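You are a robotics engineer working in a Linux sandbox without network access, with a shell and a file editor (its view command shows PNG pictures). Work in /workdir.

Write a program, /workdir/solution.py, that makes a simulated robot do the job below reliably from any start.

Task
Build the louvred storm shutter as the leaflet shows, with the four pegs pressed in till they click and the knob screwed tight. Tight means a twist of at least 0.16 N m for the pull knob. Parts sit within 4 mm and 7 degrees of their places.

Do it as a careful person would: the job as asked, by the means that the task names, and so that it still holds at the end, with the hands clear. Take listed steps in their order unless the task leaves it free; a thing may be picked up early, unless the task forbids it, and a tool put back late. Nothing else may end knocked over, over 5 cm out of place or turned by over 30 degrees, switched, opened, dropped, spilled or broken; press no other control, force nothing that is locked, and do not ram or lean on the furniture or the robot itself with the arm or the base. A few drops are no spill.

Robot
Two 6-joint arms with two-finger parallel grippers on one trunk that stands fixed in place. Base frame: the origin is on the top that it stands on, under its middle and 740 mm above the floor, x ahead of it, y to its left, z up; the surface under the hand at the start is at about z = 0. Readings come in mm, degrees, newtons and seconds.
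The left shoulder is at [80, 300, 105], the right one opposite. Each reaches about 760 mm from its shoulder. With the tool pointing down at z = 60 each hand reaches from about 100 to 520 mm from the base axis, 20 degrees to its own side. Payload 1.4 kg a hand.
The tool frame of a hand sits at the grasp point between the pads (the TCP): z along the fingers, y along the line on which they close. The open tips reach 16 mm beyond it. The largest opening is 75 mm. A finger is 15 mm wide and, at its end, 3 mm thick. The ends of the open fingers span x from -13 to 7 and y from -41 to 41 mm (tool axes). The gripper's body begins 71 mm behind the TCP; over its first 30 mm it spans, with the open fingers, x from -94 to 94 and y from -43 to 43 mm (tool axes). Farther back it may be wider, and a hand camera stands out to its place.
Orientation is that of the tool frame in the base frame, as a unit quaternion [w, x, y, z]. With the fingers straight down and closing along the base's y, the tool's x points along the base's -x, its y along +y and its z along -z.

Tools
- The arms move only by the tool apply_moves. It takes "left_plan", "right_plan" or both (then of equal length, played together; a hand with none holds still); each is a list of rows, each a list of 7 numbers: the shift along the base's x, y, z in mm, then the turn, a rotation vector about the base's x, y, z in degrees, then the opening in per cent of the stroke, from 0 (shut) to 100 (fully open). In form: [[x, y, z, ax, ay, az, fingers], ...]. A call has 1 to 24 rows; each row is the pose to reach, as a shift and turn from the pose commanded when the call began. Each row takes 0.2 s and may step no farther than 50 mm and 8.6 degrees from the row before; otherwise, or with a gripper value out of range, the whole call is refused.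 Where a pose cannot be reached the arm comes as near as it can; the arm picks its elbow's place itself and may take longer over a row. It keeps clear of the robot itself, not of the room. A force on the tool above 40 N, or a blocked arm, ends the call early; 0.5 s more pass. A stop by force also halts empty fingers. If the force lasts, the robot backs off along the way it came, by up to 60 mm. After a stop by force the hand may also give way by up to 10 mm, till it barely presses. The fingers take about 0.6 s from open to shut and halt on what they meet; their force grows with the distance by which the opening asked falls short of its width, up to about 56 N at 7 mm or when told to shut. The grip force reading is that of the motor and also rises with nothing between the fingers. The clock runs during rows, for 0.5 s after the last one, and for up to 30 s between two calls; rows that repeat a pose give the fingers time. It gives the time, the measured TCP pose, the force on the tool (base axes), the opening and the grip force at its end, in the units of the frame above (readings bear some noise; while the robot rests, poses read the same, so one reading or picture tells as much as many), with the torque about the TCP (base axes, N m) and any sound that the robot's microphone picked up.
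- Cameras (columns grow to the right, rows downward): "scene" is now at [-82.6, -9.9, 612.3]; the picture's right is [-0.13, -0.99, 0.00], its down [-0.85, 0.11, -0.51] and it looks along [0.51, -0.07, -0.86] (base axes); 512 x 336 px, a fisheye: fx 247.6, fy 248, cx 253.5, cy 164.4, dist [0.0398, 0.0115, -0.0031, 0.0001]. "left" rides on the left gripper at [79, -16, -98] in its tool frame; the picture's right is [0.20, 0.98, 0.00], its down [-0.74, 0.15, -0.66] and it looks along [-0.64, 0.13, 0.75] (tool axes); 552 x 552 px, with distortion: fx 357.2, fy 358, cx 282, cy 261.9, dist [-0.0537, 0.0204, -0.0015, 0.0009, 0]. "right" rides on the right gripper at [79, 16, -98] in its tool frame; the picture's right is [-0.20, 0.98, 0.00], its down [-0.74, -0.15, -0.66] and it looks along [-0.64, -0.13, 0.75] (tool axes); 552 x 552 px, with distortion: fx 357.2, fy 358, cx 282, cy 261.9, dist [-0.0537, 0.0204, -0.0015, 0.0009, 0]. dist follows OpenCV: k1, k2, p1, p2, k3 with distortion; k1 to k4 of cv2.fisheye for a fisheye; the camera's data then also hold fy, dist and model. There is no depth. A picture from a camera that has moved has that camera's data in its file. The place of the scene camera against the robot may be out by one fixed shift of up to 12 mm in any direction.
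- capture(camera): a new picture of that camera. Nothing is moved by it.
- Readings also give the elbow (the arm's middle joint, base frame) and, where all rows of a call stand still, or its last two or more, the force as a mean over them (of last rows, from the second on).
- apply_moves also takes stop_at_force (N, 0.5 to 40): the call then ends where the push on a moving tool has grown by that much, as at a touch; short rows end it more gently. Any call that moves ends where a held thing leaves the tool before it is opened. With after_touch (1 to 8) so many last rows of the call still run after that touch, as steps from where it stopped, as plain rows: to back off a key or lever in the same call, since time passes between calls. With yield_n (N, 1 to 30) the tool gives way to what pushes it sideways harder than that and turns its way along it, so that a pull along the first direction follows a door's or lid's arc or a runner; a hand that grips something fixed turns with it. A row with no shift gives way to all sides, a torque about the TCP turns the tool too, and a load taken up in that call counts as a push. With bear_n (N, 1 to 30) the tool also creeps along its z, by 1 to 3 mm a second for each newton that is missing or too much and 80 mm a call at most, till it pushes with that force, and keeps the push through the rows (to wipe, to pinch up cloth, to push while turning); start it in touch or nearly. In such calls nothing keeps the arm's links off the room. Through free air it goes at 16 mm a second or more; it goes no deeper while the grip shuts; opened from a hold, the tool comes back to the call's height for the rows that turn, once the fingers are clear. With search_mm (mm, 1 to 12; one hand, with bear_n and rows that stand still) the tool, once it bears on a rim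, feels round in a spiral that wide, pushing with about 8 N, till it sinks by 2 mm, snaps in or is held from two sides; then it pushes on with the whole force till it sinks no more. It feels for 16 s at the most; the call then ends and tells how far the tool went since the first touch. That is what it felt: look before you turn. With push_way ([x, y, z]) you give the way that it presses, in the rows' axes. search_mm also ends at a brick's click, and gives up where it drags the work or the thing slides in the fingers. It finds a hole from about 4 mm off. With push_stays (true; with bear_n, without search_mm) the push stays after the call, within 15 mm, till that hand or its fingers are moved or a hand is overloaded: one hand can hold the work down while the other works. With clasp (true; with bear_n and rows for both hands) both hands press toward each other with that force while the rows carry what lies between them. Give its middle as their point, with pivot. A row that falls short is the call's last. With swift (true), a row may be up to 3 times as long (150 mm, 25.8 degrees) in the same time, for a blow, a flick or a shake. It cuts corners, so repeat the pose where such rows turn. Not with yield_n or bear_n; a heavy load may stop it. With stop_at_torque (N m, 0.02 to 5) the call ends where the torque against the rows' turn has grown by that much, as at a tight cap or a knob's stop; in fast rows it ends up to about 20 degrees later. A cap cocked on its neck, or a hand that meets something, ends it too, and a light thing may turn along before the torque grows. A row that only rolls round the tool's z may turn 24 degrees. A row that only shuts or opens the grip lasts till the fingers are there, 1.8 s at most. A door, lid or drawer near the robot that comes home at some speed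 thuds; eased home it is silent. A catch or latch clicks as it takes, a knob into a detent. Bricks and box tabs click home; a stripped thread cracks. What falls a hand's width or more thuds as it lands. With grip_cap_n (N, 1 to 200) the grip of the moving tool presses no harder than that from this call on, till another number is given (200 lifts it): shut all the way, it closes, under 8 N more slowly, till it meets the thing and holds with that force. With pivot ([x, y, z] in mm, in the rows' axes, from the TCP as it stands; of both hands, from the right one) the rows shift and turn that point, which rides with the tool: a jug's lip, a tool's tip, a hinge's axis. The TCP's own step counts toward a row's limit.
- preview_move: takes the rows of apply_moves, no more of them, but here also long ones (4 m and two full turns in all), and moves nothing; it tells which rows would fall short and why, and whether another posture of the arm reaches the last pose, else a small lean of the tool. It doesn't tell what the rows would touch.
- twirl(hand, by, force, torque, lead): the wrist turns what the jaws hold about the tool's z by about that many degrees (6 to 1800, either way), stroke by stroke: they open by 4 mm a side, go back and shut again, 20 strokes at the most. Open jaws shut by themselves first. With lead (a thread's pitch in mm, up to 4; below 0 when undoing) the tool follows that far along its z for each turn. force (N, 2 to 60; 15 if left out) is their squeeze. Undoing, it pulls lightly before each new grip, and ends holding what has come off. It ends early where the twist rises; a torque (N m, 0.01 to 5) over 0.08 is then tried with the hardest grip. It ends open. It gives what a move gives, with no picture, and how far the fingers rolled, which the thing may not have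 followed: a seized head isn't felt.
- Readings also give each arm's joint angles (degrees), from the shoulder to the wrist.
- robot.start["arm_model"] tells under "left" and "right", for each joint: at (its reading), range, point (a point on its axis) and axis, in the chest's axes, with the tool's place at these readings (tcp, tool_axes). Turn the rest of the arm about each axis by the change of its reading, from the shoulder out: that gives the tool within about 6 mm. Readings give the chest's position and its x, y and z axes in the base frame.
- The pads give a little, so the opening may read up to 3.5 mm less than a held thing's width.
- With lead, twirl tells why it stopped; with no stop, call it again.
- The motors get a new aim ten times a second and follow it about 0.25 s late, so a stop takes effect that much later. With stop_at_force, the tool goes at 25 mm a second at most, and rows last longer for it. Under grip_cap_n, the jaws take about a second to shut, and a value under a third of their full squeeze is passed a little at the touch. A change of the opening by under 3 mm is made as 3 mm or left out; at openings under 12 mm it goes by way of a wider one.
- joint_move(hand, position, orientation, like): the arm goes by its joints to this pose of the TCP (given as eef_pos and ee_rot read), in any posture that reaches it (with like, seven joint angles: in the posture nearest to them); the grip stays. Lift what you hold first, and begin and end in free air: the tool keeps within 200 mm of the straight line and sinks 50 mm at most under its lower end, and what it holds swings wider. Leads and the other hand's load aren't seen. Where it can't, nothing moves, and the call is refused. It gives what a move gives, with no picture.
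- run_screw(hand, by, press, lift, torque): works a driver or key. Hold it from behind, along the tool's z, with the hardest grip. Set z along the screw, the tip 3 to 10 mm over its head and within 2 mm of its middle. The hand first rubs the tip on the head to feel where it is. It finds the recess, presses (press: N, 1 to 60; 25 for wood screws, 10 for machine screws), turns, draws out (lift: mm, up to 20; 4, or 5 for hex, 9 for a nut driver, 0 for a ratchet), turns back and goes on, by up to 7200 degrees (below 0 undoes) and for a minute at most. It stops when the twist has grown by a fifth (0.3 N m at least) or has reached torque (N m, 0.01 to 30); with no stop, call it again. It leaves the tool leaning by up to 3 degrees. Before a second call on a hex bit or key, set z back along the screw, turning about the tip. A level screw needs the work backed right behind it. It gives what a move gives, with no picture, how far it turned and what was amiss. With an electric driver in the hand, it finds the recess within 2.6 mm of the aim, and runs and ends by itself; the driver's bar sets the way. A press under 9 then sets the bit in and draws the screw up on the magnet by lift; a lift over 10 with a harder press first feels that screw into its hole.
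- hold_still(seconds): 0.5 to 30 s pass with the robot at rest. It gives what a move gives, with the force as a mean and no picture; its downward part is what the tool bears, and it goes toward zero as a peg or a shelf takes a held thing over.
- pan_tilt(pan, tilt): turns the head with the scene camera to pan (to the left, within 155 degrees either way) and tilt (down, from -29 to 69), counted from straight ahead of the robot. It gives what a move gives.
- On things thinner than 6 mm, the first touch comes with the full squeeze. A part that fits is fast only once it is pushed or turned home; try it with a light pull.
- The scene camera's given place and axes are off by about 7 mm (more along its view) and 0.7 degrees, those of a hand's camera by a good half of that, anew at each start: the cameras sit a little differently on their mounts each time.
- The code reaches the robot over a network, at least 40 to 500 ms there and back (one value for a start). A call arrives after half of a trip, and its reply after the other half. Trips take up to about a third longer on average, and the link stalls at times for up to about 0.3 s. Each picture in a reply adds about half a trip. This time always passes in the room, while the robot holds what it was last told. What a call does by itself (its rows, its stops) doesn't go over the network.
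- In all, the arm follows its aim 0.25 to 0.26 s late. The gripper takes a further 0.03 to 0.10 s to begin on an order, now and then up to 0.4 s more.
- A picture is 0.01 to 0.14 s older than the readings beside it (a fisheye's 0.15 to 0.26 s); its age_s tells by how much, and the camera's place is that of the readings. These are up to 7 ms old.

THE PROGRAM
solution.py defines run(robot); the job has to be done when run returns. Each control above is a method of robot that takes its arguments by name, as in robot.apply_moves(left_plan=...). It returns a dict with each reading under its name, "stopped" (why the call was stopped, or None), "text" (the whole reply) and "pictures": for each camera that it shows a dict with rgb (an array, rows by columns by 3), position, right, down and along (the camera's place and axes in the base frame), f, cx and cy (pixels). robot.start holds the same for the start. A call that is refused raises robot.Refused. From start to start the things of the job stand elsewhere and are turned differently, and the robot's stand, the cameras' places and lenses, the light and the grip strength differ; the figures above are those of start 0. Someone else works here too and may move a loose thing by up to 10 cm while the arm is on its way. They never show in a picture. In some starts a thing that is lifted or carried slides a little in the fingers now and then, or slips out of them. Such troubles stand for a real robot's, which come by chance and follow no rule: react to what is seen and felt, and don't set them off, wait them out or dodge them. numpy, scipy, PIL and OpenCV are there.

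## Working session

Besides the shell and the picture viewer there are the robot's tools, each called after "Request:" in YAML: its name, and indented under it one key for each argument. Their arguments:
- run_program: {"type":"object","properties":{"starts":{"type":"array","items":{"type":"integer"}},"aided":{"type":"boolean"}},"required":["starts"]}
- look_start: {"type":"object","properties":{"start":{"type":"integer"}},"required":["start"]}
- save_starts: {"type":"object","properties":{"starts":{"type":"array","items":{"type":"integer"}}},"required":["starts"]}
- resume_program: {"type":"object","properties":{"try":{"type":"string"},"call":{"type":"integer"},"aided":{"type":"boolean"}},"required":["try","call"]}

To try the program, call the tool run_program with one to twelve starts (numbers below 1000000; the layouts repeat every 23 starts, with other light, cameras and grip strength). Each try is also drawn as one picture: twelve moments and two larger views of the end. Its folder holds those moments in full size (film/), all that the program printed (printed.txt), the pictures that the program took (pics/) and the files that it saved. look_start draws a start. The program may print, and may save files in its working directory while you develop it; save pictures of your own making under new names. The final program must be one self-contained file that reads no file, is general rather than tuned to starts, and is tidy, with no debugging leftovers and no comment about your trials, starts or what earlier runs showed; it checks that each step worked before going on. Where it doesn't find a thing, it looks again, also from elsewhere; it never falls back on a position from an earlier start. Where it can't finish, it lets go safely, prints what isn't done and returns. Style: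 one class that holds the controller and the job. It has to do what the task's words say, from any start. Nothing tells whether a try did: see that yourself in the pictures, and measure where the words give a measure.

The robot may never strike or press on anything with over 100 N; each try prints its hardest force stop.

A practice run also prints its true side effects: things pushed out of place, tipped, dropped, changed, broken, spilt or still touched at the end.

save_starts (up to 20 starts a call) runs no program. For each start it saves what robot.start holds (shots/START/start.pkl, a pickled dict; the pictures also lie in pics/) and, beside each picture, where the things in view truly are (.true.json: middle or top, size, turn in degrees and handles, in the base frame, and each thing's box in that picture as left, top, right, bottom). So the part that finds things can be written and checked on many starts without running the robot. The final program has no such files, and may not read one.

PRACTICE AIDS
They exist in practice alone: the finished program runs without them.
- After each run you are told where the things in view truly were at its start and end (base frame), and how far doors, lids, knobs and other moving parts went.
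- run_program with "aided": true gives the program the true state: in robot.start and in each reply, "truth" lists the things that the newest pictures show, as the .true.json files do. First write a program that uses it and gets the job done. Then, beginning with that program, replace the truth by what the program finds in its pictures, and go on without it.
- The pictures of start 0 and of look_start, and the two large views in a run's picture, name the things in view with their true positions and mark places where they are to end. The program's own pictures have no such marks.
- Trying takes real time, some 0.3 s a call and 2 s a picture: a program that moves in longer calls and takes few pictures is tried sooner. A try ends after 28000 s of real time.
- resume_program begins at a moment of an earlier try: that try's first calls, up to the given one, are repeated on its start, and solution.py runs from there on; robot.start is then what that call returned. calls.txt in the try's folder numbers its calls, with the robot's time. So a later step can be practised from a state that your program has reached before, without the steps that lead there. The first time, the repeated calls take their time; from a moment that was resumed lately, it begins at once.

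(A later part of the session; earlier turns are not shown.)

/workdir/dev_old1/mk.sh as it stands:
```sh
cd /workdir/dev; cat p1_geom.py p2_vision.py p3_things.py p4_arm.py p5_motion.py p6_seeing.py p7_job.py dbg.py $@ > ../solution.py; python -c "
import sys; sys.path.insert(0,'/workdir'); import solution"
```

```bash
cd /workdir/dev; cat p7_job.py dbg.py
```

```text
    # ------------------------------------------------------------ planning how a part gets to its seat

    def tools_at(self, place, grasp):
        """The tool poses for a grasp at a place; a round part is only ever held with level jaws."""
        tools = place.poses @ grasp.pose
        return tools[np.abs(tools[:, 2, 1]) < 0.13] if place.kind.round else tools

    def best_tool(self, arm, room, place, grasp):
        """The easiest tool pose for a grasp at a place: (effort, pose)."""
        tools, best = self.tools_at(place, grasp), (math.inf, None)
        awkward = self.ease(arm, tools)
        for n in np.argsort(awkward):
            if awkward[n] >= best[0]:
                break
            T = tools[n]
            if isinstance(place, Seat):
                effort = self.effort(arm, room, T, [place.away(T)], grasp.width + 6)
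            else:
                effort = self.effort(arm, room, T, [place.away(T), -55 * T[:3, 2]], grasp.opening)
            best = min(best, (effort, T), key=lambda option: option[0])
        return best

    def free_places(self, part, count):
        """Places picked at random where the part can lie on the bench, well apart from everything."""
        kind, places = part.shape, []
        room = Room(None, [thing for thing in self.things if thing is not part])
        outline = kind.points[::1 + len(kind.points) // 40]
        for _ in range(15 * count):
            row, column = self.random.integers([50, 0], [330, MAP.shape[1]])
            rest = kind.rests[0] if kind.round else kind.rests[self.random.integers(len(kind.rests))]
            pose = shift(MAP[row, column] + 1.0 * Z) @ turn(Z * self.random.uniform(0, 360)) @ rest
            reach = min(length(pose[:3, 3] - arm_base(hand)) for hand in HANDS)
            if (reach < 480 and self.bench[row, np.clip(column + np.array([-90, 90]), 0, MAP.shape[1] - 1)].all()
                    and room.distances(apply(pose, outline)).min() > 35):
                places.append(Place(kind, pose))
                if len(places) == count:
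                    break
        return places

    def meeting(self, kind, giver, given, taker, taken):
        """How one hand can offer its part to the other: (effort, the giver's tool pose, the taker's grasp)."""
        random, options = np.random.default_rng(1), []
        offers = np.tile(np.eye(4), (3000, 1, 1))
        offers[:, :3, :3] = Rotation.random(3000, random).as_matrix()
        offers[:, :3, 3] = random.uniform([200, -130, 140], [400, 130, 220], (3000, 3))
        slack = np.minimum(*(joint_room(giver.joints(offers @ shift(-back * Z), rough=True)) for back in (0, 50)))
        offers, slack = offers[slack > 10], slack[slack > 10]
        fingers = tool_balls(giver.hand, given.opening, given.pose)
        for pose in kind.turns @ taken.pose:
            if between(fingers, tool_balls(taker.hand, taken.opening + 6, pose)) > 22:
                tools = offers @ inverse(given.pose) @ pose
                both = np.minimum.reduce([slack] + [joint_room(taker.joints(tools @ shift(-back * Z), rough=True))
                                                    for back in (0, 60)])
                options += [(20 / both[n], offers[n], tools[n], pose) for n in np.flatnonzero(both > 10)]
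        rooms = [self.room(arm, self.loose(kind), alone=True) for arm in (giver, taker)]
        for effort, offer, tool, pose in sorted(options, key=lambda option: option[0])[:40]:
            giving, taking = giver.joints(offer, rough=True), taker.joints(tool, rough=True)
            if (rooms[0].clearance(giving, given.width, (kind, inverse(given.pose))) > 35
                    and rooms[1].clearance(taking, taken.opening) > 35
                    and between(giver.balls(giving, given.opening), taker.balls(taking, taken.opening + 6)) > 20):
                return effort, offer, Grasp(pose, taken.width, taken.cost, taken.final)
        return math.inf, None, None

    def plan(self, part, seat, relays):
        """The cheapest chain of holds (arm, grasp) and places from where the part is to its seat: (cost, chain)."""
        kind = part.shape
        holder = next((arm for arm in self.arms if arm.load is part), None)
        places = [Place(kind, part.pose), seat, *self.free_places(part, relays)]
        holds = [(holder, Grasp(inverse(holder.hold), holder.grasp.width, 0, holder.grasp.final))] if holder else []
        holds += itertools.product(self.arms, kind.grasps)
        nodes, rooms = places + holds, {arm: self.room(arm, [part], alone=True) for arm in self.arms}
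        poses, spots = np.array([place.poses for place in places]), np.array([place.pose[:3, 3] for place in places])
        detours = (cdist(spots, spots[:2]).sum(1) - length(spots[1] - spots[0])) / 500
        costs = np.full((len(nodes), len(nodes)), np.inf)
        for n, (arm, grasp) in enumerate(holds, len(places)):
            tools = poses @ grasp.pose
            usable = (tools[..., 2, 2] < 0) & ((np.abs(tools[..., 2, 1]) < 0.13) | (not kind.round))
            awkward = np.full(usable.shape, np.inf)
            awkward[usable] = self.ease(arm, tools[usable])
            costs[:len(places), n] = awkward.min(1) + grasp.cost
            costs[n, :len(places)] = awkward.min(1) + detours + 3
            costs[n, 1] = awkward[1].min() if grasp.final else np.inf
            for m, (taker, taken) in enumerate(holds, len(places)):
                if taker is not arm and not kind.round:
                    costs[n, m] = 5 + taken.cost + 6 * (kind is STRIP and taken.final)
        if holder:
            costs[0], costs[:, len(places)] = np.inf, np.inf
            costs[0, len(places)] = 0.01

        def checked_cost(a, b):
            if min(a, b) >= len(places):
                return costs[a, b] + self.meeting(kind, *nodes[a], *nodes[b])[0]
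            if a == 0 and holder:
                return costs[a, b]
            place, (arm, grasp) = nodes[min(a, b)], nodes[max(a, b)]
            effort = self.best_tool(arm, rooms[arm], place, grasp)[0]
            return effort + (grasp.cost if a < b else 0 if place is seat else detours[b] + 3)

        path = cheapest_path(costs, checked_cost, 500)
        if path is None:
            return math.inf, []
        return sum(costs[edge] for edge in zip(path, path[1:])), [nodes[n] for n in path]

    def best_plan(self, parts, seat):
        """The part that gets to the seat most easily, and its chain; places on the bench are tried if need be."""
        options = []
        for relays in (0, 120, 400):
            options += [(*self.plan(part, seat, relays), part) for part in parts]
            cost, chain, part = min(options, key=lambda option: option[0])
            if cost < (math.inf if relays else 12 if seat.kind is SLAT else 7):
                return part, chain
        raise Setback(f"no hand can bring a {seat.kind.name} to its seat")

    # ------------------------------------------------------------ taking, passing on and putting down

    def close_on(self, arm, part, grasp):
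        """Shuts the fingers on the part, which comes to lie square between the pads."""
        self.grip(arm, 0)
        if not grasp.width - 4.5 < arm.width < grasp.width + 2:
            print('  closed to', arm.width)
            self.grip(arm, grasp.opening)
            part.sure = False
            raise Setback(f"the {arm.hand} hand missed the {part.shape.name}")
        hold = inverse(arm.pose()) @ part.pose
        hold = max(hold @ part.shape.turns, key=lambda T: np.trace(T[:3, :3] @ grasp.pose[:3, :3]))
        across = hold[:3, :3] @ grasp.pose[:3, 1]
        hold = shift(PAD) @ turn(np.degrees(cross(across, Y))) @ shift(-PAD) @ hold
        hold[1, 3] = inverse(grasp.pose)[1, 3]
        arm.load, arm.hold, arm.grasp = part, hold, grasp
        arm.carry()

    def let_go(self, arm, opening):
        arm.load = None
        self.grip(arm, opening)

    def reach_for(self, arm, part, T, together=False):
        """Brings the open fingers round the part; their pose T follows it as it is seen from ever nearer."""
        self.travel(arm, arm.joints(T @ shift(-60 * Z)), together)
        for mm, standoff, pace in ((3, 25, 0.6), (1, 0, 0.3)):
            before = part.pose
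            if not self.measure(arm, self.photograph(arm), part, part.doubt(mm)):
                part.sure = False
                raise Setback(f"the {part.shape.name} is not where it was")
            step = gap(before, part.pose) * ([1, 1, 1, 0, 0, 1] if part.shape.round else 1)
            T = nudged(before, step) @ inverse(before) @ T
            self.glide(arm, T @ shift(-standoff * Z), pace)
        if length(gap(arm.pose(), T)[:3]) > 7:
            arm.barred.append(arm.q)
            part.sure = False
            raise Setback(f"something is in the way of the {arm.hand} hand")
        self.settle(arm, T, 1.0)

    def pick(self, arm, part, grasp):
        place = Place(part.shape, part.pose)
        arm.opening = grasp.opening
        self.reach_for(arm, part, self.best_tool(arm, self.room(arm, [part], alone=True), place, grasp)[1])
        self.close_on(arm, part, grasp)
        self.rise(arm, place.away(arm.pose()))
        self.see_load(arm, self.photograph(arm))

    def put_down(self, arm, place):
        part, grasp = arm.load, Grasp(inverse(arm.hold), arm.grasp.width)
        T = self.best_tool(arm, self.room(arm, alone=True), place, grasp)[1]
        goal = T @ arm.hold
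        self.travel(arm, arm.joints(shift(0.7 * place.away(T)) @ T))
        self.see_load(arm, self.photograph(arm))
        T = goal @ inverse(arm.hold)
        T[2, 3] -= min(apply(T, TIP_CORNERS)[:, 2].min(), 0) + 1
        self.glide(arm, T, 0.25, free=False)
        self.let_go(arm, grasp.opening)
        part.pose, part.sure = shift(-Z * part.lowest()) @ part.pose, False
        self.glide(arm, arm.pose() @ shift(-55 * Z), 0.5)
        self.measure(arm, self.photograph(arm), part, part.doubt(3), 0.7)

    def hand_over(self, giver, taken):
        taker, part = self.other(giver), giver.load
        given = Grasp(inverse(giver.hold), giver.grasp.width)
        _, offer, taken = self.meeting(part.shape, giver, given, taker, taken)
        self.travel(giver, giver.joints(offer))
        self.grip(giver, 0)
        self.see_load(giver, self.photograph(giver))
        taker.opening = taken.opening + 6
        self.reach_for(taker, part, part.pose @ taken.pose, together=True)
        self.close_on(taker, part, taken)
        self.let_go(giver, given.opening + 2)
        self.glide(giver, giver.pose() @ shift(-50 * Z), 0.6)
        self.see_load(taker, self.photograph(taker))

    def candidates(self, kind):
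        """Loose parts of a kind that a hand's camera has seen closely; it looks for one if there is none."""
        for _ in range(kind.count + 4):
            if kind is SLAT and not self.slots:
                racks = self.all_of(RACK)
                self.look_at(racks[0].pose[:3, 3] + 40 * Z, 280, racks[0]) if racks else self.survey()
                continue
            parts = [part for part in self.loose(kind) if self.on_frame(part.pose[:3, 3])] or self.loose(kind)
            parts = sorted(parts, key=lambda part: (part.lowest() > 3, part.pose[1, 3]))[:1 if kind is SLAT else None]
            unsure = [part for part in parts if not part.sure]
            if not parts or kind in self.dropped:
                self.dropped.discard(kind)
                self.seek(kind)
            elif unsure:
                self.look_at(unsure[0].pose[:3, 3], 200 if kind.round else 290, unsure[0])
                if unsure[0] in self.things and not unsure[0].sure:
                    self.forget(unsure[0])
            else:
                return parts
        raise Setback(f"no {kind.name} is to be made out")

    def fetch(self, seat):
        """Gets a part for the seat into a hand that can put it there: (arm, the part's pose on letting go)."""
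        for _ in range(8):
            holder = next((arm for arm in self.arms if arm.load), None)
            part, chain = self.best_plan([holder.load] if holder else self.candidates(seat.kind), seat)
            if not holder:
                self.pick(chain[1][0], part, chain[1][1])
            elif chain[2] is seat:
                return holder, self.best_tool(holder, self.room(holder, alone=True), seat, chain[1][1])[1] @ holder.hold
            elif isinstance(chain[2], Place):
                self.put_down(holder, chain[2])
            else:
                self.hand_over(holder, chain[2][1])
        raise Setback(f"the {seat.kind.name} does not come to hand as it should")


# ======== development only
import pickle, time, traceback, os
np.set_printoptions(precision=2, suppress=True, linewidth=170)
_print = print; LOG = []
def print(*a): LOG.append(' '.join(map(str, a)))
import io, base64, zlib
class Counted:
    def __init__(s, robot, n=0): s.robot, s.calls, s.start, s.Refused = robot, n, robot.start, robot.Refused
    def __getattr__(s, name):
        f = getattr(s.robot, name)
        def call(**k): s.calls += 1; return f(**k)
        return call
def statics():
    d = {}
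    for k, v in globals().items():
        if isinstance(v, Shape) or k in ('Arm', 'Thing', 'Seat', 'Place', 'Grasp'): d[k] = v
    return d
def dump(state):
    ids = {id(v): k for k, v in statics().items()}
    def conv(o):
        if id(o) in ids: return ('static', ids[id(o)])
        if isinstance(o, (Arm, Thing, Place, Grasp)):
            if id(o) not in seen: seen[id(o)] = len(objs); objs.append(None); objs[seen[id(o)]] = (type(o).__name__, conv(o.__dict__))
            return ('obj', seen[id(o)])
        if isinstance(o, dict): return ('dict', [(conv(k), conv(v)) for k, v in o.items()])
        if isinstance(o, (list, tuple, set)): return (type(o).__name__, [conv(v) for v in o])
        return ('raw', o)
    seen, objs = {}, []; top = conv(state)
    return zlib.compress(pickle.dumps((top, objs)))
def undump(blob):
    top, objs = pickle.loads(zlib.decompress(blob)); S = statics(); made = [object.__new__(S[k]) for k, _ in objs]
    def conv(o):
        k, v = o
        return {'static': lambda: S[v], 'obj': lambda: made[v], 'dict': lambda: {conv(a): conv(b) for a, b in v}, 'raw': lambda: v,
                'list': lambda: [conv(a) for a in v], 'tuple': lambda: tuple(conv(a) for a in v), 'set': lambda: {conv(a) for a in v}}[k]()
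    for m, (_, d) in zip(made, objs): m.__dict__.update(conv(d))
    return conv(top)
CK = None
class Dev(ShutterBuilder):
    def checkpoint(s, name):
        if not hasattr(s.robot, 'calls'): return
        state = {k: v for k, v in s.__dict__.items() if k not in ('robot', 'grippers', 'pans', 'pic', 'last', 'seen')}
        open(f'ck_{s.robot.calls}_{name.replace(" ", "")}.bin', 'wb').write(dump(state))
    def fill(s, seat):
        s.checkpoint(seat.name); print(seat.name, f't{s.t:.0f} call{s.robot.calls}'); super().fill(seat)
    def restore(s):
        s.__dict__.update(undump(base64.b64decode(CK))); s.robot.calls = CK_CALL; [setattr(x, 'done', x.part is not None) for x in s.seats if not hasattr(x, 'done')]; s.balances = {k: v for k, v in s.balances.items() if len(v) == 3}
    n = 0; t = 0; truth = {}; store = []; texts = []; moves = []
    def take_readings(s, reply):
        s.t = reply['t']; s.last = reply; s.texts.append(reply['text'])
        return super().take_readings(reply)
    def photograph(s, arm):
        s.flush()
        data = s.robot.capture(camera=arm.hand)
        s.seen = data.get('truth', [])
        data = data['pictures'][arm.hand]
        p = Picture(data, arm.pose() @ arm.mount, s.balances.get(arm.hand)); s.balances[arm.hand] = p.balance
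        s.n += 1; p.fits = []; p.tag = f'{s.n} {arm.hand[0]} t{s.t:.0f}'; s.pic = p
        s.store.append(dict(n=s.n, hand=arm.hand, data=data, pose=p.pose, balance=p.balance, width=arm.width, tool=arm.pose(), q=arm.q, meas=[]))
        return p
    def play(s, arm, aims, **o):
        q0 = arm.q
        try: return super().play(arm, aims, **o)
        finally:
            extra = [l for l in s.last['text'].split('\n') if not l.startswith(('t:', 'left_', 'right_', 'chest', 'head')) and 'joints allow' not in l]
            s.moves.append(f"t{s.t:.1f} {arm.hand[0]} rows{len(aims)} q{arm.q.round(1)} lead{(aims[-1] - arm.q).round(1)} p{arm.pose()[:3, 3].round(1)} F{s.last[arm.hand + '_wrist_force']} w{arm.width} {' '.join(extra)}")
            if extra: print('   TEXT', s.t, extra)
    def flush(s):
        p = getattr(s, 'pic', None)
        if p is None: return
        im = np.clip(p.rgb[..., ::-1] * 1.2, 0, 255).astype(np.uint8).copy()
        for f in p.fits:
            if hasattr(f, 'marks'):
                for x, g in zip(f.marks[0], f.marks[2]):
                    cv2.circle(im, tuple(np.round(np.clip(x, -999, 999) * 8).astype(int).tolist()), 8, (0, 255, 0) if g else (0, 0, 255), -1, cv2.LINE_AA, 3)
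        if not p.fisheye: im = im[::-1, ::-1].copy()
        cv2.putText(im, p.tag, (5, 24), 0, .9, (0, 255, 255), 2)
        cv2.imwrite(f'd{s.n:03d}.jpg', im); s.pic = None
    def measure(s, arm, picture, thing, doubt, *aa, **kw):
        g = thing.pose.copy(); c0 = picture.pose.copy(); t0 = time.process_time(); real = picture.fit; fits = []
        def spy(*a, **k): fits.append(real(*a, **k)); return fits[-1]
        picture.fit = spy; f = super().measure(arm, picture, thing, doubt, *aa, **kw); del picture.fit
        b = f or max(fits, key=Fit.worth); picture.fits.append(b); name = name_of(thing.shape)
        s.store[-1]['meas'].append(dict(name=name, guess=g, doubt=doubt, cam=c0, fit=b.pose, ok=f is not None, count=b.count, share=b.share))
        print(f'   #{s.n} {arm.hand[0]} {name}{"*" if thing is arm.load else ""} {"ok" if f else "NO"} n{b.count} {b.share:.2f}/{b.ends:.1f} x{len(fits)} d', gap(g, b.pose).round(1), f'{time.process_time() - t0:.1f}s')
        return f
    def settle(s, arm, goal, *a, **k):
        t = s.t; e = gap(arm.pose(), goal); ok = super().settle(arm, goal, *a, **k)
        if VERBOSE: print(f'   settle {arm.hand[0]} {ok} {s.t - t:.0f}s', e.round(1), '->', gap(arm.pose(), goal).round(1))
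        return ok
    def route(s, arm, goal, room):
        t0 = time.process_time(); p = super().route(arm, goal, room)
        if VERBOSE or p is None: print(f'   route {arm.hand[0]} t{s.t:.0f}', goal.round(), None if p is None else len(p), f'{time.process_time() - t0:.1f}s')
        return p
    def overview(s):
        s.flush(); p = super().overview(); s.n += 1; p.fits = []; p.tag = f'{s.n} scene t{s.t:.0f}'; s.pic = p
        return p
    def survey(s):
        super().survey()
        print('  survey', [(name_of(t.shape), t.pose[:2, 3].round().tolist()) for t in s.things if t.shape in (FRAME, STRIP, PEG, KNOB, RACK, BLOCK, REST, LEAFLET)])
    def best_plan(s, parts, seat):
        t0 = time.process_time(); part, chain = super().best_plan(parts, seat)
        gs = seat.kind.grasps
        print('  plan', '>'.join('@' + str(c.pose[:2, 3].round()) if isinstance(c, Place) else c[0].hand[0].upper() + str(gs.index(c[1]) if c[1] in gs else 'h') for c in chain), f't{s.t:.0f} {time.process_time() - t0:.1f}s')
        return part, chain
    def forget(s, part):
        print('  forget', part.shape.name, part.pose[:3, 3].round()); super().forget(part)
    def look_at(s, point, distance, target=None):
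        print('  look_at', point.round(), target and target.shape.name); super().look_at(point, distance, target)
def name_of(shape): return getattr(shape, 'name', '?')
VERBOSE = False
def run(robot):
    if CK and 'left_joint angles' not in robot.start: robot.start = robot.hold_still(seconds=0.5)
    d = Dev(Counted(robot))
    if CK: d.restore()
    try: d.build()
    except Exception: print(traceback.format_exc()[-500:])
    d.flush(); print('END t', d.t); open('log.txt', 'w').write('\n'.join(LOG) + '\n'); _print('\n'.join(l for l in LOG if not l.startswith('  '))[-300:])
    open('moves.txt', 'w').write('\n'.join(d.moves)); open('texts.txt', 'w').write('\n\n'.join(d.texts))
    pickle.dump(d.store, open('store.pkl', 'wb'))
```

```bash
cd /workdir/dev; cat p8_build.py; cat sm.py lg.sh ck.py mk.sh
```

```text
    # ------------------------------------------------------------ seating the parts

    def sight(self, arm):
        """Measures the load against the frame; gives whether the frame was made out."""
        picture = self.photograph(arm)
        self.see_load(arm, picture)
        return self.see_frame(arm, picture) is not None

    def line_up(self, arm, goal, tolerance):
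        """Brings the load to the goal by eye."""
        for _ in range(5):
            seen = self.sight(arm)
            corners = arm.load.shape.corners
            miss = np.linalg.norm(apply(arm.load.pose, corners) - apply(goal, corners), axis=1).max()
            print('  miss', round(miss, 1), gap(arm.load.pose, goal))
            self.settle(arm, goal @ inverse(arm.hold), min(max(tolerance / 2, 0.6), 2))
            if length(gap(arm.load.pose, goal)[:3]) > 6:
                break
            if seen and miss < tolerance:
                return
        raise Setback(f"the {arm.load.shape.name} does not line up")

    def lower(self, arm, goal, up, pace=0.25):
        """Takes the load to the goal, and gives by how much it stays short of it."""
        self.glide(arm, goal @ inverse(arm.hold), pace, free=False)
        print('  lowered', gap(goal, arm.load.pose))
        return (arm.load.pose[:3, 3] - goal[:3, 3]) @ up

    def deepest(self, arm, home, up, opening, least):
        """How far short of home the load has to be let go, for the fingers to open freely."""
        room = self.room(arm, alone=True)
        return next((short for short in np.arange(least, 20, 0.5)
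                     if room.clearance(arm.joints(shift(up * short) @ home @ inverse(arm.hold)), opening) > 1), 20)

    def leave(self, arm, seat, opening):
        """Lets the load go in its seat."""
        seat.part = arm.load
        self.let_go(arm, opening)

    def inspect(self, arm, seat, doubt, mm, degrees):
        """Measures the part in the seat, if need be from other sides; one that is too far off counts as loose."""
        part = seat.part
        for view in range(4):
            if view:
                arm = self.face(part.bounds(), 200 if part.shape.round else 280) or arm
            picture = self.photograph(arm)
            self.see_frame(arm, picture)
            if self.measure(arm, picture, part, doubt + part.doubt(2.5 * view + 0.1)):
                off = seat.misfit()
                print('  seated', off)
                if (np.abs(off[:3]) < mm).all() and (np.abs(off[3:]) < degrees).all():
                    return
                if view:
                    break
        else:
            self.forget(part)
            self.dropped.add(part.shape)
        seat.part = None
        raise Setback(f"the {part.shape.name} is not in its seat")

    def insert_slat(self, arm, seat, goal):
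        """Dips one end of the slat between the rails and draws it against its rail, so that the other end clears."""
        slat, up = arm.load, seat.up
        home = seat.home @ inverse(seat.pose) @ goal
        under = -home[:3, 1] * np.sign(home[2, 1])

        def staged(end, short, ahead, lean, sink):
            return nudged(home, np.append(short * up + ahead * end + sink * under, lean * cross(up, end)))

        ends = np.outer([1, -1], home[:3, 0] * np.sign(inverse(arm.hold)[0, 3]))
        end = min(ends, key=lambda end: self.ease(arm, staged(end, 72, -3, 5, 1) @ inverse(arm.hold)) - end @ ends[0] / 2)
        self.travel(arm, arm.joints(staged(end, 72, -3, 5, 1) @ inverse(arm.hold)))
        for _ in range(3):
            self.line_up(arm, staged(end, 68, -3, 5, 1), 6)
            for stage in ((56, -3, 5, 1), (56, 5.5, 5, 1), (46, 4, 0, 1.5), (30, 0.5, 0, 0.5)):
                self.lower(arm, staged(end, *stage), up, 0.2)
            self.sight(arm)
            shorts = (apply(slat.pose @ inverse(home), home[:3, 3] + 98 * ends) - home[:3, 3]) @ up
            print('  now', gap(home, slat.pose), shorts)
            if shorts.max() < 39:
                break
            self.lower(arm, staged(end, 68, 0, 0, 0), up)
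        else:
            raise Setback("the slat does not go into its slots")
        self.lower(arm, shift(up * self.deepest(arm, home, up, 12, 8)) @ home, up)
        self.leave(arm, seat, 14)
        slat.pose = home
        self.rise(arm, 50 * up)
        self.inspect(arm, seat, spread(home, [0.7, 0.7, 2], [1, 1.5, 0.5]), [10, 4, 3.5], [12, 2.5, 3])

    def lay_strip(self, arm, seat, goal):
        """Sets the strip's near end down, draws it against the end rail, and then lowers the far end."""
        strip, home = arm.load, seat.home @ inverse(seat.pose) @ goal
        near = home[:3, 0] * np.sign(inverse(arm.hold)[0, 3])
        inward = unit((self.frame.pose[:3, 3] - home[:3, 3]) * [1, 1, 0])
        heel = shift(home[:3, 3] + 147 * near - 6 * Z)

        def staged(rise, ahead, aside, lean):
            return shift(rise * Z + ahead * near + aside * inward) @ heel @ turn(cross(Z, near) * lean) @ inverse(heel) @ home

        self.travel(arm, arm.joints(staged(40, -5, 3, 3) @ inverse(arm.hold)))
        for _ in range(3):
            self.line_up(arm, staged(18, -5, 3, 3), 3)
            for stage in ((1.5, -5, 3, 3), (1.5, 4, 2.5, 3), (2, 3.5, 2.5, -0.7), (2, 2, 0.3, -0.7)):
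                self.lower(arm, staged(*stage), Z, 0.15)
            self.sight(arm)
            ends = apply(strip.pose @ inverse(home), heel[:3, 3] - np.outer([0, 294], near))
            print('  now', gap(home, strip.pose), ends[:, 2])
            if (ends[:, 2] < [RAIL_TOP - 2, RAIL_TOP - 3.5]).all():
                break
            self.lower(arm, staged(18, 0, 3, 3), Z)
        else:
            raise Setback("the cover strip does not go down between the rails")
        self.leave(arm, seat, 28)
        strip.pose = home
        self.glide(arm, shift(45 * Z + 25 * near) @ arm.pose(), 0.5)
        self.inspect(arm, seat, spread(home, [2, 2, 0.5], [0.5, 0.2, 0.5]), [3, 4, 2.5], 4)

    def strip_offset(self, arm, home):
        """By how much the strip's hole lies beside the frame's hole under this peg."""
        strip = min(self.all_of(STRIP), key=lambda strip: length(strip.pose[:3, 3] - home[:3, 3]))
        self.measure(arm, self.photograph(arm), strip, spread(strip.pose, [0.7, 0.7, 0.2], [0.2, 0.05, 0.2]))
        holes = apply(strip.pose, np.outer([-136.2, 136.2], X))
        return min((holes - home[:3, 3]) * [1, 1, 0], key=length)

    def start_peg(self, arm, seat, goal):
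        """Feeds the peg through the strip's hole, pecking round if need be, and stands it in the frame's."""
        peg, home = arm.load, seat.home @ inverse(seat.pose) @ goal
        self.travel(arm, arm.joints(shift(Z * 60) @ home @ inverse(arm.hold)))
        self.line_up(arm, shift(Z * 42) @ home, 8)
        self.clicked = False
        offset, across = self.strip_offset(arm, home), arm.pose()[:3, 1] * [1, 1, 0]
        print('  offset', offset)
        for ahead, aside in ((0, 0), (2.3, 0), (-2.3, 0), (0, 2), (0, -2), (4.6, 0), (-4.6, 0)):
            aim = shift(ahead * cross(across, Z) + aside * across) @ home
            self.line_up(arm, shift(offset + Z * 30) @ aim, 1.2)
            if self.lower(arm, shift(offset + Z * 15) @ aim, Z, 0.08) < 7:
                break
            self.lower(arm, shift(offset + Z * 28) @ aim, Z)
        else:
            raise Setback("the peg does not find its hole")
        self.settle(arm, shift(Z * 15) @ aim @ inverse(arm.hold), 0.8)
        self.lower(arm, shift(Z * self.deepest(arm, home, Z, 24, 8)) @ aim, Z, 0.08)
        self.leave(arm, seat, 28)
        peg.pose = shift(Z * 10) @ home
        self.glide(arm, shift(Z * 15) @ arm.pose() @ shift(-30 * Z), 0.4)
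        self.inspect(arm, seat, spread(home, [2, 2, 3], 3), [5, 5, 17], 10)

    def press_peg(self, seat):
        """Presses on the peg's head with shut fingertips, harder and harder till it clicks."""
        peg, top, options = seat.part, seat.home[:3, 3] + 8 * Z, []
        tools = combined(shift(top), fan(Z, range(0, 360, 15)), fan(Y, (-10, -20, -30, -40)), DOWN, shift([-6, 0, -15]))
        for arm in self.arms:
            room = self.room(arm, [peg], alone=True)
            for T in tools:
                effort = self.effort(arm, room, T, [35 * (Z - T[:3, 2] / 2)], 0)
                if effort < math.inf:
                    levers = (carried(top - T[:3, 3]) @ jacobian(arm.hand, arm.joints(T)))[2]
                    options.append((effort + 2 * np.abs(levers[3:]).sum() + angle(T[:3, 2], -Z) / 10, len(options), arm, T, levers))
        if not options:
            raise Setback("no hand can press the peg")
        arm, T, levers = min(options)[2:]
        print('  press with', arm.hand, min(options)[0], angle(T[:3, 2], -Z), levers)
        above = shift(35 * (Z - T[:3, 2] / 2)) @ T
        arm.opening = 30
        self.travel(arm, arm.joints(above))
        picture = self.photograph(arm)
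        self.see_frame(arm, picture)
        self.measure(arm, picture, peg, spread(peg.pose, [1, 1, 3], 2))
        proud = max(peg.pose[2, 3] - seat.home[2, 3], 0)
        beside = (apply(peg.pose, 8 * Z) - top) * [1, 1, 0]
        print('  proud', proud, gap(seat.home, peg.pose))
        arm.opening = 0
        self.glide(arm, shift(beside + Z * (proud + 12)) @ T)
        self.settle(arm, shift(beside + Z * (proud + 5)) @ T)
        self.glide(arm, T, 0.1, free=False)
        q = arm.joints(T)
        for newtons in range(5, 36, 5):
            if self.clicked:
                break
            lead = np.degrees(-newtons * np.degrees(levers) / 1000 / arm.STIFFNESS)
            reply = self.sweep(arm, [q + arm.lag(q, np.sign(lead) * (np.abs(lead) > 0.3)) + lead], 0.2)
            print('  press', newtons, gap(T, arm.pose()), reply[arm.hand + '_wrist_force'])
        self.sweep(arm, [q], 0.3)
        self.glide(arm, shift(Z * 20) @ T, free=False)
        arm.opening = 30
        self.glide(arm, above, free=False)
        peg.pose = seat.home if self.clicked else peg.pose
        self.inspect(arm, seat, spread(seat.home, [0.7, 0.7, 2 if self.clicked else 5], 1.5), [4, 4, 5 if self.clicked else 2.5], 6)

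    def stroke(self, arm, seat):
        """The longest run of tool poses, 5 degrees apart, by which the arm can turn the knob on its stud."""
        upright = pose_of(seat.home[:3, 3] + KNOB_GRIP * Z, arm_base(arm.hand) - seat.home[:3, 3], -Z)
        tools, room = upright @ fan(Z, range(-150, 151, 5)), self.room(arm, self.all_of(KNOB), alone=True)
        free = [self.effort(arm, room, T, [6 * Z], 44) < math.inf for T in tools]
        runs = [[n for n, _ in run] for usable, run in itertools.groupby(enumerate(free), lambda each: each[1]) if usable]
        tools = tools[max(runs, key=len, default=[])]
        ends = np.flatnonzero(self.ease(arm, shift(35 * Z) @ tools) < math.inf)
        return tools[ends[0]:ends[-1] + 1] if len(ends) else tools[:0]

    def roll(self, arm, tools, height, free=False):
        """Takes the tool through these poses, raised by the height; gives the torque then felt about the vertical."""
        reply = self.follow(arm, [arm.joints(shift(height * Z) @ T) for T in tools], free=free)
        return abs(reply[arm.hand + "_torque"][2])

    def start_knob(self, arm, seat, goal):
        """Sets the knob on its stud, turns it back to find the thread, and then gives it a first turn."""
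        knob, tools = arm.load, self.stroke(arm, seat)
        if len(tools) < 10:
            raise Setback("the hand has no room to turn the knob")
        first = int(np.argmin(self.ease(arm, shift(35 * Z) @ tools) - tools[:, :3, 0] @ self.frame.pose[:3, 1]))
        home = pose_of(seat.home[:3, 3], (tools[first] @ arm.hold)[:3, 0], Z)
        self.make_way(arm, arm.joints(tools, rough=True))
        self.travel(arm, arm.joints(shift(Z * 35) @ home @ inverse(arm.hold)))
        self.line_up(arm, shift(Z * 25) @ home, 8)
        for _ in range(4):
            self.line_up(arm, shift(Z * 14) @ home, 1.2)
            self.lower(arm, shift(Z * 3) @ home, Z, 0.08)
            self.sight(arm)
            print('  on stud', gap(home, knob.pose))
            if knob.pose[2, 3] - home[2, 3] < 7.5:
                break
            self.lower(arm, shift(Z * 14) @ home, Z)
        else:
            raise Setback("the knob does not find its stud")
        turns = tools @ inverse(tools[first]) @ home @ inverse(arm.hold)
        self.roll(arm, turns[first::-1], 4)
        self.roll(arm, turns, 3.5)
        self.leave(arm, seat, 44)
        knob.pose = shift(Z * 5.5) @ home
        self.glide(arm, shift(Z * 25) @ arm.pose())
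        self.inspect(arm, seat, spread(home, [1, 1, 2], 2), [3, 3, 9], 8)

    def screw_knob(self, seat):
        """Runs the knob down with a light grip that slips at the end, then turns it firmly till it is tight."""
        knob = seat.part
        arm, tools = max(((arm, self.stroke(arm, seat)) for arm in self.arms), key=lambda option: len(option[1]))
        if len(tools) < 10:
            raise Setback("no hand has room to turn the knob")
        arm.opening, before, friction, firm = 44, math.inf, 0.0, 0
        self.make_way(arm, arm.joints(tools, rough=True))
        self.travel(arm, arm.joints(shift(32 * Z) @ tools[0]))
        for _ in range(3600 // (5 * len(tools)) + 4):
            picture = self.photograph(arm)
            self.see_frame(arm, picture)
            if not self.measure(arm, picture, knob, spread(seat.home, [0.3, 0.3, 1], 0.5)):
                self.inspect(arm, seat, spread(seat.home, [1, 1, 2], 2), [3, 3, 9], 8)
                raise Setback("the knob is not to be made out on its stud")
            height = seat.misfit()[2]
            firm += firm > 0 or height < 2 and before - height < len(tools) / 180
            before = height
            self.settle(arm, shift(height * Z) @ tools[0], 2)
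            self.grip(arm, 0, grip_cap_n=15 if not firm else 45 if firm < 3 else 200)
            for piece in np.array_split(np.arange(1, len(tools)), len(tools) // 3 if firm else 1):
                twist = self.roll(arm, tools[piece], height - 0.5) - friction
                print('  twist', round(height, 2), firm, round(twist, 2), friction)
                if firm and twist > TIGHT:
                    break
            self.grip(arm, 44)
            felt = self.roll(arm, tools[piece[-1]::-1], height, free=True)
            friction = friction if firm else felt
            if firm and twist > TIGHT:
                self.glide(arm, shift(30 * Z) @ arm.pose())
                self.inspect(arm, seat, spread(seat.home, [1, 1, 1], 1), 3, 6)
                return
        raise Setback("the knob does not come tight")

    # ------------------------------------------------------------ the job

    def lay_out_seats(self):
        """The seats in the leaflet's order."""
        F, lean = self.frame.pose, turn(X * SLOT_LEAN)
        self.seats = [Seat(f"slat {n + 1}", SLAT, F @ shift([0, 102 - SLOT_PITCH * n, 23.9]) @ lean, (F @ lean)[:3, 2], 10, 62)
                      for n in range(SLAT.count)]
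        self.seats += [Seat(f"cover strip {n + 1}", STRIP, F @ shift([x, 0, COMB_TOP + 6]) @ turn(Z * 90), Z, 5, 40)
                       for n, x in enumerate((89.25, -89.25))]
        self.seats += [Seat(f"peg {n + 1}", PEG, F @ shift(hole + 19.6 * Z), Z, 13, 45) for n, hole in enumerate(PEG_HOLES)]
        self.seats += [Seat("knob", KNOB, F @ shift([0, 159, RAIL_TOP + 14.8]), Z, 5, 35)]

    def recover(self):
        """After a setback: notes a part that was lost, and gets the hands out of harm's way."""
        for arm in self.arms:
            if arm.load and arm.width < arm.grasp.width - 4.5:
                part, arm.load = arm.load, None
                self.forget(part)
                self.dropped.add(part.shape)
            if arm.pose()[2, 3] < 100:
                try:
                    self.rise(arm, 50 * steepest(arm.pose()))
                except Setback:
                    pass

    def fill(self, seat):
        if seat.part is None:
            insert = {SLAT: self.insert_slat, STRIP: self.lay_strip, PEG: self.start_peg, KNOB: self.start_knob}[seat.kind]
            arm, goal = self.fetch(seat)
            insert(arm, seat, goal)
        if seat.kind is PEG:
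            self.press_peg(seat)
        if seat.kind is KNOB:
            self.screw_knob(seat)
        seat.done = True

    def persist(self, step, *arguments, tries=4):
        for left in reversed(range(tries)):
            try:
                return step(*arguments)
            except Setback as setback:
                print('SETBACK', setback)
                self.recover()
                if not left:
                    raise

    def prepare(self):
        for arm in self.arms:
            self.reset_aim(arm)
        self.persist(self.survey)
        self.lay_out_seats()
        for arm in self.arms:
            self.persist(self.calibrate, arm)

    def build(self):
        self.prepare()
        for last, seat in zip(self.seats[:1] + self.seats, self.seats):
            if seat.kind is not last.kind:
                self.persist(self.survey)
            self.persist(self.fill, seat)
# sm.py RUN : one line per try with seats and setbacks
import sys,glob,re
for d in sorted(glob.glob(f'/workdir/runs/*{sys.argv[1]}*')):
    o=[]; last=None
    for i,l in enumerate(open(d+'/log.txt'),1):
        m=re.match(r'(slat|cover strip|peg|knob) ?(\d?) t(\d+)',l)
        if m: cur=m[1].split()[-1][:3]+m[2]; t=m[3]
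        elif l.startswith('SETBACK'):
            txt=l[8:].strip().replace('the ','').replace('camera does not make out','cam no').replace('cover ',''); tag=cur if 'cur' in dir() else 'prep'
            o.append(f'{tag if tag!=last else ""}[{i}] {txt}'); last=tag
        elif l.startswith(('END','NOT')): o.append(l.strip())
    if 'cur' in dir(): del cur
    print(d.split('/')[-1],'; '.join(o))
# lg.sh RUN from to : compact log
cut -c1-${4:-130} /workdir/runs/*$1*/log.txt | sed -n "$2,$3p" | grep -v 'frame ok' | sed 's/  */ /g; s/\[ /[/g; s/ [0-9.]*s$//; s/cover //'
import sys,glob,base64
# ck.py RUN seatname -> ck_.py
f=sorted(glob.glob(f'/workdir/runs/*{sys.argv[1]}*/ck_*_{sys.argv[2]}.bin'),key=lambda f:int(f.split('ck_')[1].split('_')[0]))[int(sys.argv[3]) if len(sys.argv)>3 else 0]
n=int(f.split('ck_')[1].split('_')[0]); open('/workdir/dev/ck_.py','w').write(f'CK = {base64.b64encode(open(f,"rb").read())!r}\nCK_CALL = {n}\n'); print(f.split('/')[3],'call',n)
cd /workdir/dev; cat p1_geom.py p2_vision.py p3_things.py p4_arm.py p5_motion.py p6_seeing.py p7_job.py p8_build.py dbg.py $@ > ../solution.py; python -c "
import sys; sys.path.insert(0,'/workdir'); import solution"
```

```bash
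cd /workdir/dev; python sm.py 031; ls ../runs | tail -15; cat t24.py; cat ds.py; cat off.py
```

```text
031_start0 str2[253] strip is not where it was; peg2[395] right arm was stopped: stopped in row 3 (right hand): force on tool passed its limit at 40 N (readings are from after stop); commanded pose is now measured one; peg3[566] peg is not in its seat; [572] peg is not where it was; [583] left arm was stopped: out of reach; [591] right arm was stopped: out of reach; END t 1446.5
031_start1 peg1[245] peg is not where it was; [253] peg is not where it was; peg2[302] no hand can bring a peg to its seat; [304] no hand can bring a peg to its seat; [306] no hand can bring a peg to its seat; [308] no hand can bring a peg to its seat; END t 819.1
031_start10 sla7[179] left cam no slat in hand; [191] left cam no slat in hand; [203] left cam no slat in hand; [215] left cam no slat in hand; END t 481.6
031_start11 str2[218] no hand can bring a strip to its seat; [220] no hand can bring a strip to its seat; [222] no hand can bring a strip to its seat; [224] no hand can bring a strip to its seat; END t 575.9
031_start13 sla1[17] right arm was stopped: out of reach; [21] right arm was stopped: out of reach; [25] right arm was stopped: out of reach; [29] right arm was stopped: out of reach; END t 106.4
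031_start18 sla5[109] right arm was stopped: out of reach; [114] right arm finds no free way; [119] right arm finds no free way; [124] right arm finds no free way; END t 340.3
031_start22 sla4[97] slat is not where it was; str1[218] strip is not where it was; [228] strip is not where it was; str2[266] right cam no strip in hand; [271] right cam no strip in hand; [276] right cam no strip in hand; [284] left hand missed strip; END t 921.8
031_start6 sla4[102] right cam no slat in hand; peg1[269] no hand can bring a peg to its seat; [271] no hand can bring a peg to its seat; [273] no hand can bring a peg to its seat; [275] no hand can bring a peg to its seat; END t 780.9
029_start16
029_start7
030_start12
030_start16
030_start7
031_start0
031_start1
031_start10
031_start11
031_start13
031_start18
031_start22
031_start6
032_start13
033_start13
# why can't a part be picked / seated: lists feasible (hand,grasp) at the pick place and at the seat
from off import *
n,k=int(sys.argv[1]),int(sys.argv[2]); xy=np.array(list(map(float,sys.argv[3].split(','))))
b=layout(n); kind=b.seats[k].kind
part=min(b.loose(kind),key=lambda p:length(p.pose[:2,3]-xy))
for seat in b.seats[:k]:
    p=[x for x in b.loose(seat.kind) if x is not part][0]; p.pose=seat.home; seat.part=p
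seat=b.seats[k]; print('part',part.pose[:3,3],'x',part.pose[:3,0],'z',part.pose[:3,2],'seat',seat.home[:3,3])
print([(t.shape.name,t.pose[:2,3].round().tolist(),round(heading(t.pose[:3,0]))) for t in b.things if hasattr(t.shape,'name') and t is not part and length(t.pose[:2,3]-xy)<260])
for nm,place in (('pick',Place(kind,part.pose)),('seat',seat)):
    for a in b.arms:
        room=b.room(a,[part],alone=True); o=[]
        for gi,g in enumerate(kind.grasps):
            if place is seat and not g.final: continue
            t=b.tools_at(place,g); e=b.ease(a,t).min() if len(t) else np.inf
            if e<np.inf: o.append(f'{gi}:{e:.1f}/{b.best_tool(a,room,place,g)[0]:.1f}')
        print(nm,a.hand,' '.join(o))
import sys,glob,cv2,numpy as np
# ds.py RUN[_startS] n1,n2,.. cols scale
run=glob.glob(f'/workdir/runs/*{sys.argv[1]}*')[0]
ns=[]
for a in sys.argv[2].split(','):
    a=[int(x) for x in a.split('-')]; ns+=range(a[0],a[-1]+1)
k=float(sys.argv[4]) if len(sys.argv)>4 else .6; cols=int(sys.argv[3]) if len(sys.argv)>3 else 3
ims=[cv2.resize(cv2.imread(f'{run}/d{n:03d}.jpg'),None,fx=k,fy=k,interpolation=cv2.INTER_AREA) for n in ns]
H=max(i.shape[0] for i in ims);W=max(i.shape[1] for i in ims)
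ims=[cv2.copyMakeBorder(i,0,H-i.shape[0],0,W-i.shape[1],0) for i in ims]
while len(ims)%cols: ims.append(ims[0]*0)
cv2.imwrite('/workdir/v/a.png',np.vstack([np.hstack(ims[i:i+cols]) for i in range(0,len(ims),cols)]))
# offline harness: loads the dev parts
import pickle,glob,json,os,sys,time
for f in ('p1_geom','p2_vision','p3_things','p4_arm'): pass
exec(''.join(open(f'/workdir/dev/{f}.py').read() for f in ('p1_geom','p2_vision','p3_things','p4_arm','p5_motion','p6_seeing','p7_job','p8_build')))
np.set_printoptions(precision=2,suppress=True,linewidth=170)
class FakeRobot:
    Refused=KeyError
    def __init__(s,q): s.start={h+'_joint angles':np.insert(q,2,0) for h in HANDS}; s.start.update({h+'_width':75. for h in HANDS}); s.start['text']=''
def grid(ims,cols,out='/workdir/v/a.png'):
    ims=list(ims)
    H=max(i.shape[0] for i in ims);W=max(i.shape[1] for i in ims)
    ims=[cv2.copyMakeBorder(i,0,H-i.shape[0],0,W-i.shape[1],0) for i in ims]
    while len(ims)%cols: ims.append(ims[0]*0)
    cv2.imwrite(out,np.vstack([np.hstack(ims[i:i+cols]) for i in range(0,len(ims),cols)]))
def mapimage(b,pics,k=.6):
    best=np.ones(MAP.shape[:2]); im=np.zeros(MAP.shape,np.float32)
    for p in pics:
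        px=p.project(MAP+12*Z); off=np.abs(2*px/(p.size-1)-1).max(-1); u=off<best; best[u]=off[u]; im[u]=p.sample(p.rgb,px)[u]
    im=np.clip(im[...,::-1]*1.3,0,255).astype(np.uint8)
    for t in b.things:
        if t.shape in (TRUNK,FRAME): continue
        for so in t.shape.solids[:1 if t.shape is LEAFLET else 9]:
            P=(apply(t.pose,so)[:,1::-1]-MAP[0,0,1::-1])/CELL
            cv2.polylines(im,[cv2.convexHull((P*8).astype(np.int32))],True,(0,255,0) if t.shape is not PEG else (255,255,0),1,cv2.LINE_AA,3)
    c=int((b.frame.pose[1,3]+1100)/2); im=im[:,max(c-390,0):c+300]
    return cv2.resize(im[::-1,::-1],None,fx=k,fy=k,interpolation=cv2.INTER_AREA)

SH={k.name:k for k in (FRAME,SLAT,STRIP,PEG,KNOB,RACK,BLOCK,REST)}; SH.update(leaflet=LEAFLET,trunk=TRUNK,wall=WALL,holder=HOLDER,battens=BATTENS,stud=STUD)
def layout(n):
    b=ShutterBuilder(FakeRobot(RAISED)); L=pickle.load(open(f'/workdir/dev/lay{n}.pkl','rb')); b.bench=L[-1][1]
    b.things=[Thing(SH[k],T@turn(X*-30*(k=='leaflet'))) for k,T in L[:-1]]; b.frame=b.all_of(FRAME)[0]; b.lay_out_seats()
    for a in b.arms: a.errors*=0
    if b.all_of(RACK): b.unpack(b.all_of(RACK)[0])
    return b
def chain_text(b,chain):
    o=[]
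    for c in chain[1:-1]:
        if isinstance(c,Place): o.append('@')
        else:
            gs=chain[0].kind.grasps; o.append(c[0].hand[0].upper()+str(gs.index(c[1]) if c[1] in gs else 'h'))
    return '>'.join(o)
```

```bash
cd /workdir/dev; sh lg.sh 031_start1/ 225 310 2>/dev/null || true; for r in 031_start1; do cut -c1-140 ../runs/$r/log.txt | sed -n '225,304p' | grep -v 'frame ok' | sed 's/  */ /g; s/\[ /[/g; s/ [0-9.]*s$//; s/cover //'; done
```

```text
 miss 2.3 [0.1 -0.49 -1.29 0.35 0.05 0.04]
 lowered [1.22 0.69 0.68 -0.34 -0.23 0.23]
 lowered [-0.91 -2.47 0.29 -0.24 0.07 -0.64]
 lowered [0.62 -1.7 1.94 -1.11 -0.13 0.08]
 lowered [1.53 -0.73 0.69 -0.11 -0.31 -0.13]
 #78 r strip* ok n110 0.85/0.8 x1 d [-0.1 0.1 0.4 -0. -0. -0.1]
 now [1.88 1.07 1.54 0.53 -0.38 -0.21] [44.52 41.76]
 #79 r strip ok n168 0.97/1.0 x1 d [3.2 0.9 0.2 -0.1 -0.1 -0.6]
 seated [0.91 -3.16 0.14 -0.1 0.05 -0.61]
 survey [('?', [558.0, -249.0]), ('frame', [318.0, -358.0]), ('peg', [684.0, -632.0]), ('knob', [412.0, -840.0]), ('peg block', [294.0, -74
peg 1 t643 call298
 look_at [684. -632. 8.] peg
 #81 r frame NO n0 0.00/0.0 x1 d [0. 0. 0. 0. 0. 0.]
 forget peg [684. -632. 8.]
 #81 r peg ok n70 0.80/0.8 x1 d [0.1 -0.1 -1.5 2. -1.2 -1.6]
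 plan @[134. -711.]>R2>@[409. -222.] t655
 #82 r peg NO n9 0.14/0.1 x7 d [0.8 0.7 -1.5 0.4 0.1 0.5]
SETBACK the peg is not where it was
peg 1 t673 call305
 look_at [134. -711. 22.] peg
 #83 r frame NO n0 0.00/0.0 x1 d [0. 0. 0. 0. 0. 0.]
 forget peg [134. -711. 22.]
 #83 r peg ok n69 0.79/0.8 x8 d [0.6 1.1 0.4 -1.5 1.9 -3.5]
 plan @[125. -723.]>R2>@[409. -222.] t679
 #84 r peg NO n0 0.00/0.0 x7 d [0. 0. 0. 0. 0. 0.]
SETBACK the peg is not where it was
peg 1 t694 call312
 look_at [125. -723. 8.] peg
 #85 r peg ok n86 0.98/1.0 x1 d [-0.7 0.3 -0.4 -4.9 -0. -0.6]
 forget peg [125. -723. 8.]
 plan @[203. -843.]>R26>@[104. -620.]>R1>@[409. -222.] t701
 #86 r peg ok n86 0.77/0.8 x7 d [0.1 1.3 -0.1 6.6 0.3 -0.1]
 #87 r peg ok n76 0.74/0.8 x3 d [-0.3 0.8 -1.3 -1. 0.4 -0.1]
 #88 r peg* ok n56 0.62/0.7 x4 d [-0.1 -0.5 1.6 0. 0.3 -0. ]
 plan @[203. -827.]>Rh>@[102. -708.]>R1>@[409. -222.] t725
 #89 r peg* ok n57 0.63/0.8 x4 d [-0. -0.3 -0. 0. 0.2 -0. ]
 #90 r peg ok n77 0.80/0.9 x1 d [0. 0.9 0. -13.6 2.7 -0.4]
 plan @[100. -706.]>R1>@[409. -222.] t736
 #91 r peg ok n74 0.82/0.8 x1 d [0.6 0.1 0.1 -1. 0.1 0.9]
 #92 r peg ok n72 0.80/0.8 x3 d [-1. -1. -0.2 -0.2 0.2 -0.1]
 #93 r peg* ok n53 0.82/0.9 x1 d [0.7 -0.2 0.8 -0.1 -0.1 -0.3]
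 plan @[86. -705.]>Rh>@[409. -222.] t758
 #94 r peg* ok n57 0.88/1.0 x1 d [-0. -0.1 -0. 0.2 -0.2 0. ]
 miss 18.7 [-2.32 5.31 -17.65 0.17 0.26 1.07]
 #95 r peg* ok n54 0.83/1.0 x1 d [-0. -0.1 0. 0.1 -0.1 0. ]
 miss 0.8 [-0.4 0.51 -0.09 0.11 0.14 0.15]
 #96 r strip ok n96 0.88/1.0 x1 d [0.3 0.1 -0.2 0. 0. -0. ]
 offset [-2.86 1.01 -0. ]
 #97 r peg* ok n54 0.83/1.0 x1 d [0. -0. -0. 0. 0. 0.]
 miss 12.8 [-3.22 1.62 -12.22 0.07 0.15 0.15]
 #98 r peg* ok n55 0.79/0.9 x4 d [-0. -0.1 0. 0. -0. 0. ]
 miss 0.8 [0.28 0.28 0.65 -0. -0.12 -0.05]
 lowered [-0.55 0.02 0.04 0.06 0.29 0.02]
 lowered [-0.2 0.04 1.81 0.13 -0. -0.11]
 #99 r peg ok n46 0.79/0.9 x5 d [1. 1. -0.4 -0.1 0.1 -0. ]
 seated [0.97 0.97 9.58 -0.11 0.13 -0. ]
 press with right 2.4210358718992864 10.000000000000012 [0. -5.74 -4.26 0.12 -0. 0.03]
 #100 r peg ok n42 0.84/0.8 x1 d [0.4 -0.5 -1.8 -0.3 -0.6 -0.1]
 proud 7.843918919806683 [1.3 0.47 7.84 0.35 -0.65 -135.07]
 press 5 [2.33 0.14 4.26 0.39 -1.08 -0.05] [-0.2, 0.4, 10.1]
 press 10 [3.1 0.29 2.66 0.38 -1.09 -0.05] [0.2, -0.2, 14.8]
 TEXT 813.3 ['heard: snap']
 press 15 [2.49 0.14 -1.89 0.22 -0.32 -0.06] [-0.5, -0.5, 19.5]
 #101 r peg ok n44 0.88/0.9 x1 d [0.2 0. -0.2 -0.4 -0.2 -0.1]
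 seated [0.13 0.01 -0.13 -0.37 -0.22 -0. ]
peg 2 t819 call390
SETBACK no hand can bring a peg to its seat
peg 2 t819 call390
SETBACK no hand can bring a peg to its seat
```

```bash
cd /workdir/dev; cat > lg.sh <<'E'
# lg.sh RUN from to : compact log
d=$(ls -d /workdir/runs/*$1 2>/dev/null | head -1); [ -z "$d" ] && d=$(ls -d /workdir/runs/*$1* | head -1)
cut -c1-${4:-130} $d/log.txt | sed -n "$2,$3p" | grep -v 'frame ok' | sed 's/  */ /g; s/\[ /[/g; s/ [0-9.]*s$//; s/cover //'
E
sed -i "s#^run=glob.glob(f'/workdir/runs/\*{sys.argv\[1\]}\*')\[0\]#run=sorted(glob.glob(f'/workdir/runs/*{sys.argv[1]}*'),key=len)[0]#" ds.py; python ds.py 031_start1 80-85 3 0.8; ls ../runs/031_start1 | grep -v '^d[0-9]'; cat truth.py | head -30
```

```text
calls.txt
ck_105_slat4.bin
ck_130_slat5.bin
ck_159_slat6.bin
ck_187_slat7.bin
ck_238_coverstrip1.bin
ck_269_coverstrip2.bin
ck_298_peg1.bin
ck_29_slat1.bin
ck_305_peg1.bin
ck_312_peg1.bin
ck_390_peg2.bin
ck_55_slat2.bin
ck_78_slat3.bin
film
film.png
log.txt
moves.txt
pics
printed.txt
solution.py
store.pkl
texts.txt
import json,glob
def truth(s):
    seen={}
    for f in sorted(glob.glob(f'/workdir/shots/{s%23}/pics/*.true.json')):
        for t in json.load(open(f))['things']: seen[(t['name'],tuple(t['centre']))]=t
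    return list(seen.values())
if __name__=='__main__':
    rows=[]
    for s in range(23):
        T=truth(s); g=lambda n:[t for t in T if t['name']==n]
        f=lambda t:'(%d,%d)'%tuple(t['centre'][:2])
        fr=(g('shutter frame') or [dict(centre=[0,999])])[0]
        rows.append((fr['centre'][1],f"{s:2d} F{f(fr)} H{' '.join(f(t)+str(int(t['yaw'])) for t in g('slat holder'))} S {' '.join(f(t)+'%d/%d'%(t['yaw'],t['tilt']) for t in g('cover strip'))} P {' '.join(f(t)+str(int(t['yaw'])) for t in g('shutter peg'))} K {' '.join(f(t) for t in g('pull knob'))}"))
    for r in sorted(rows): print(r[1])
```

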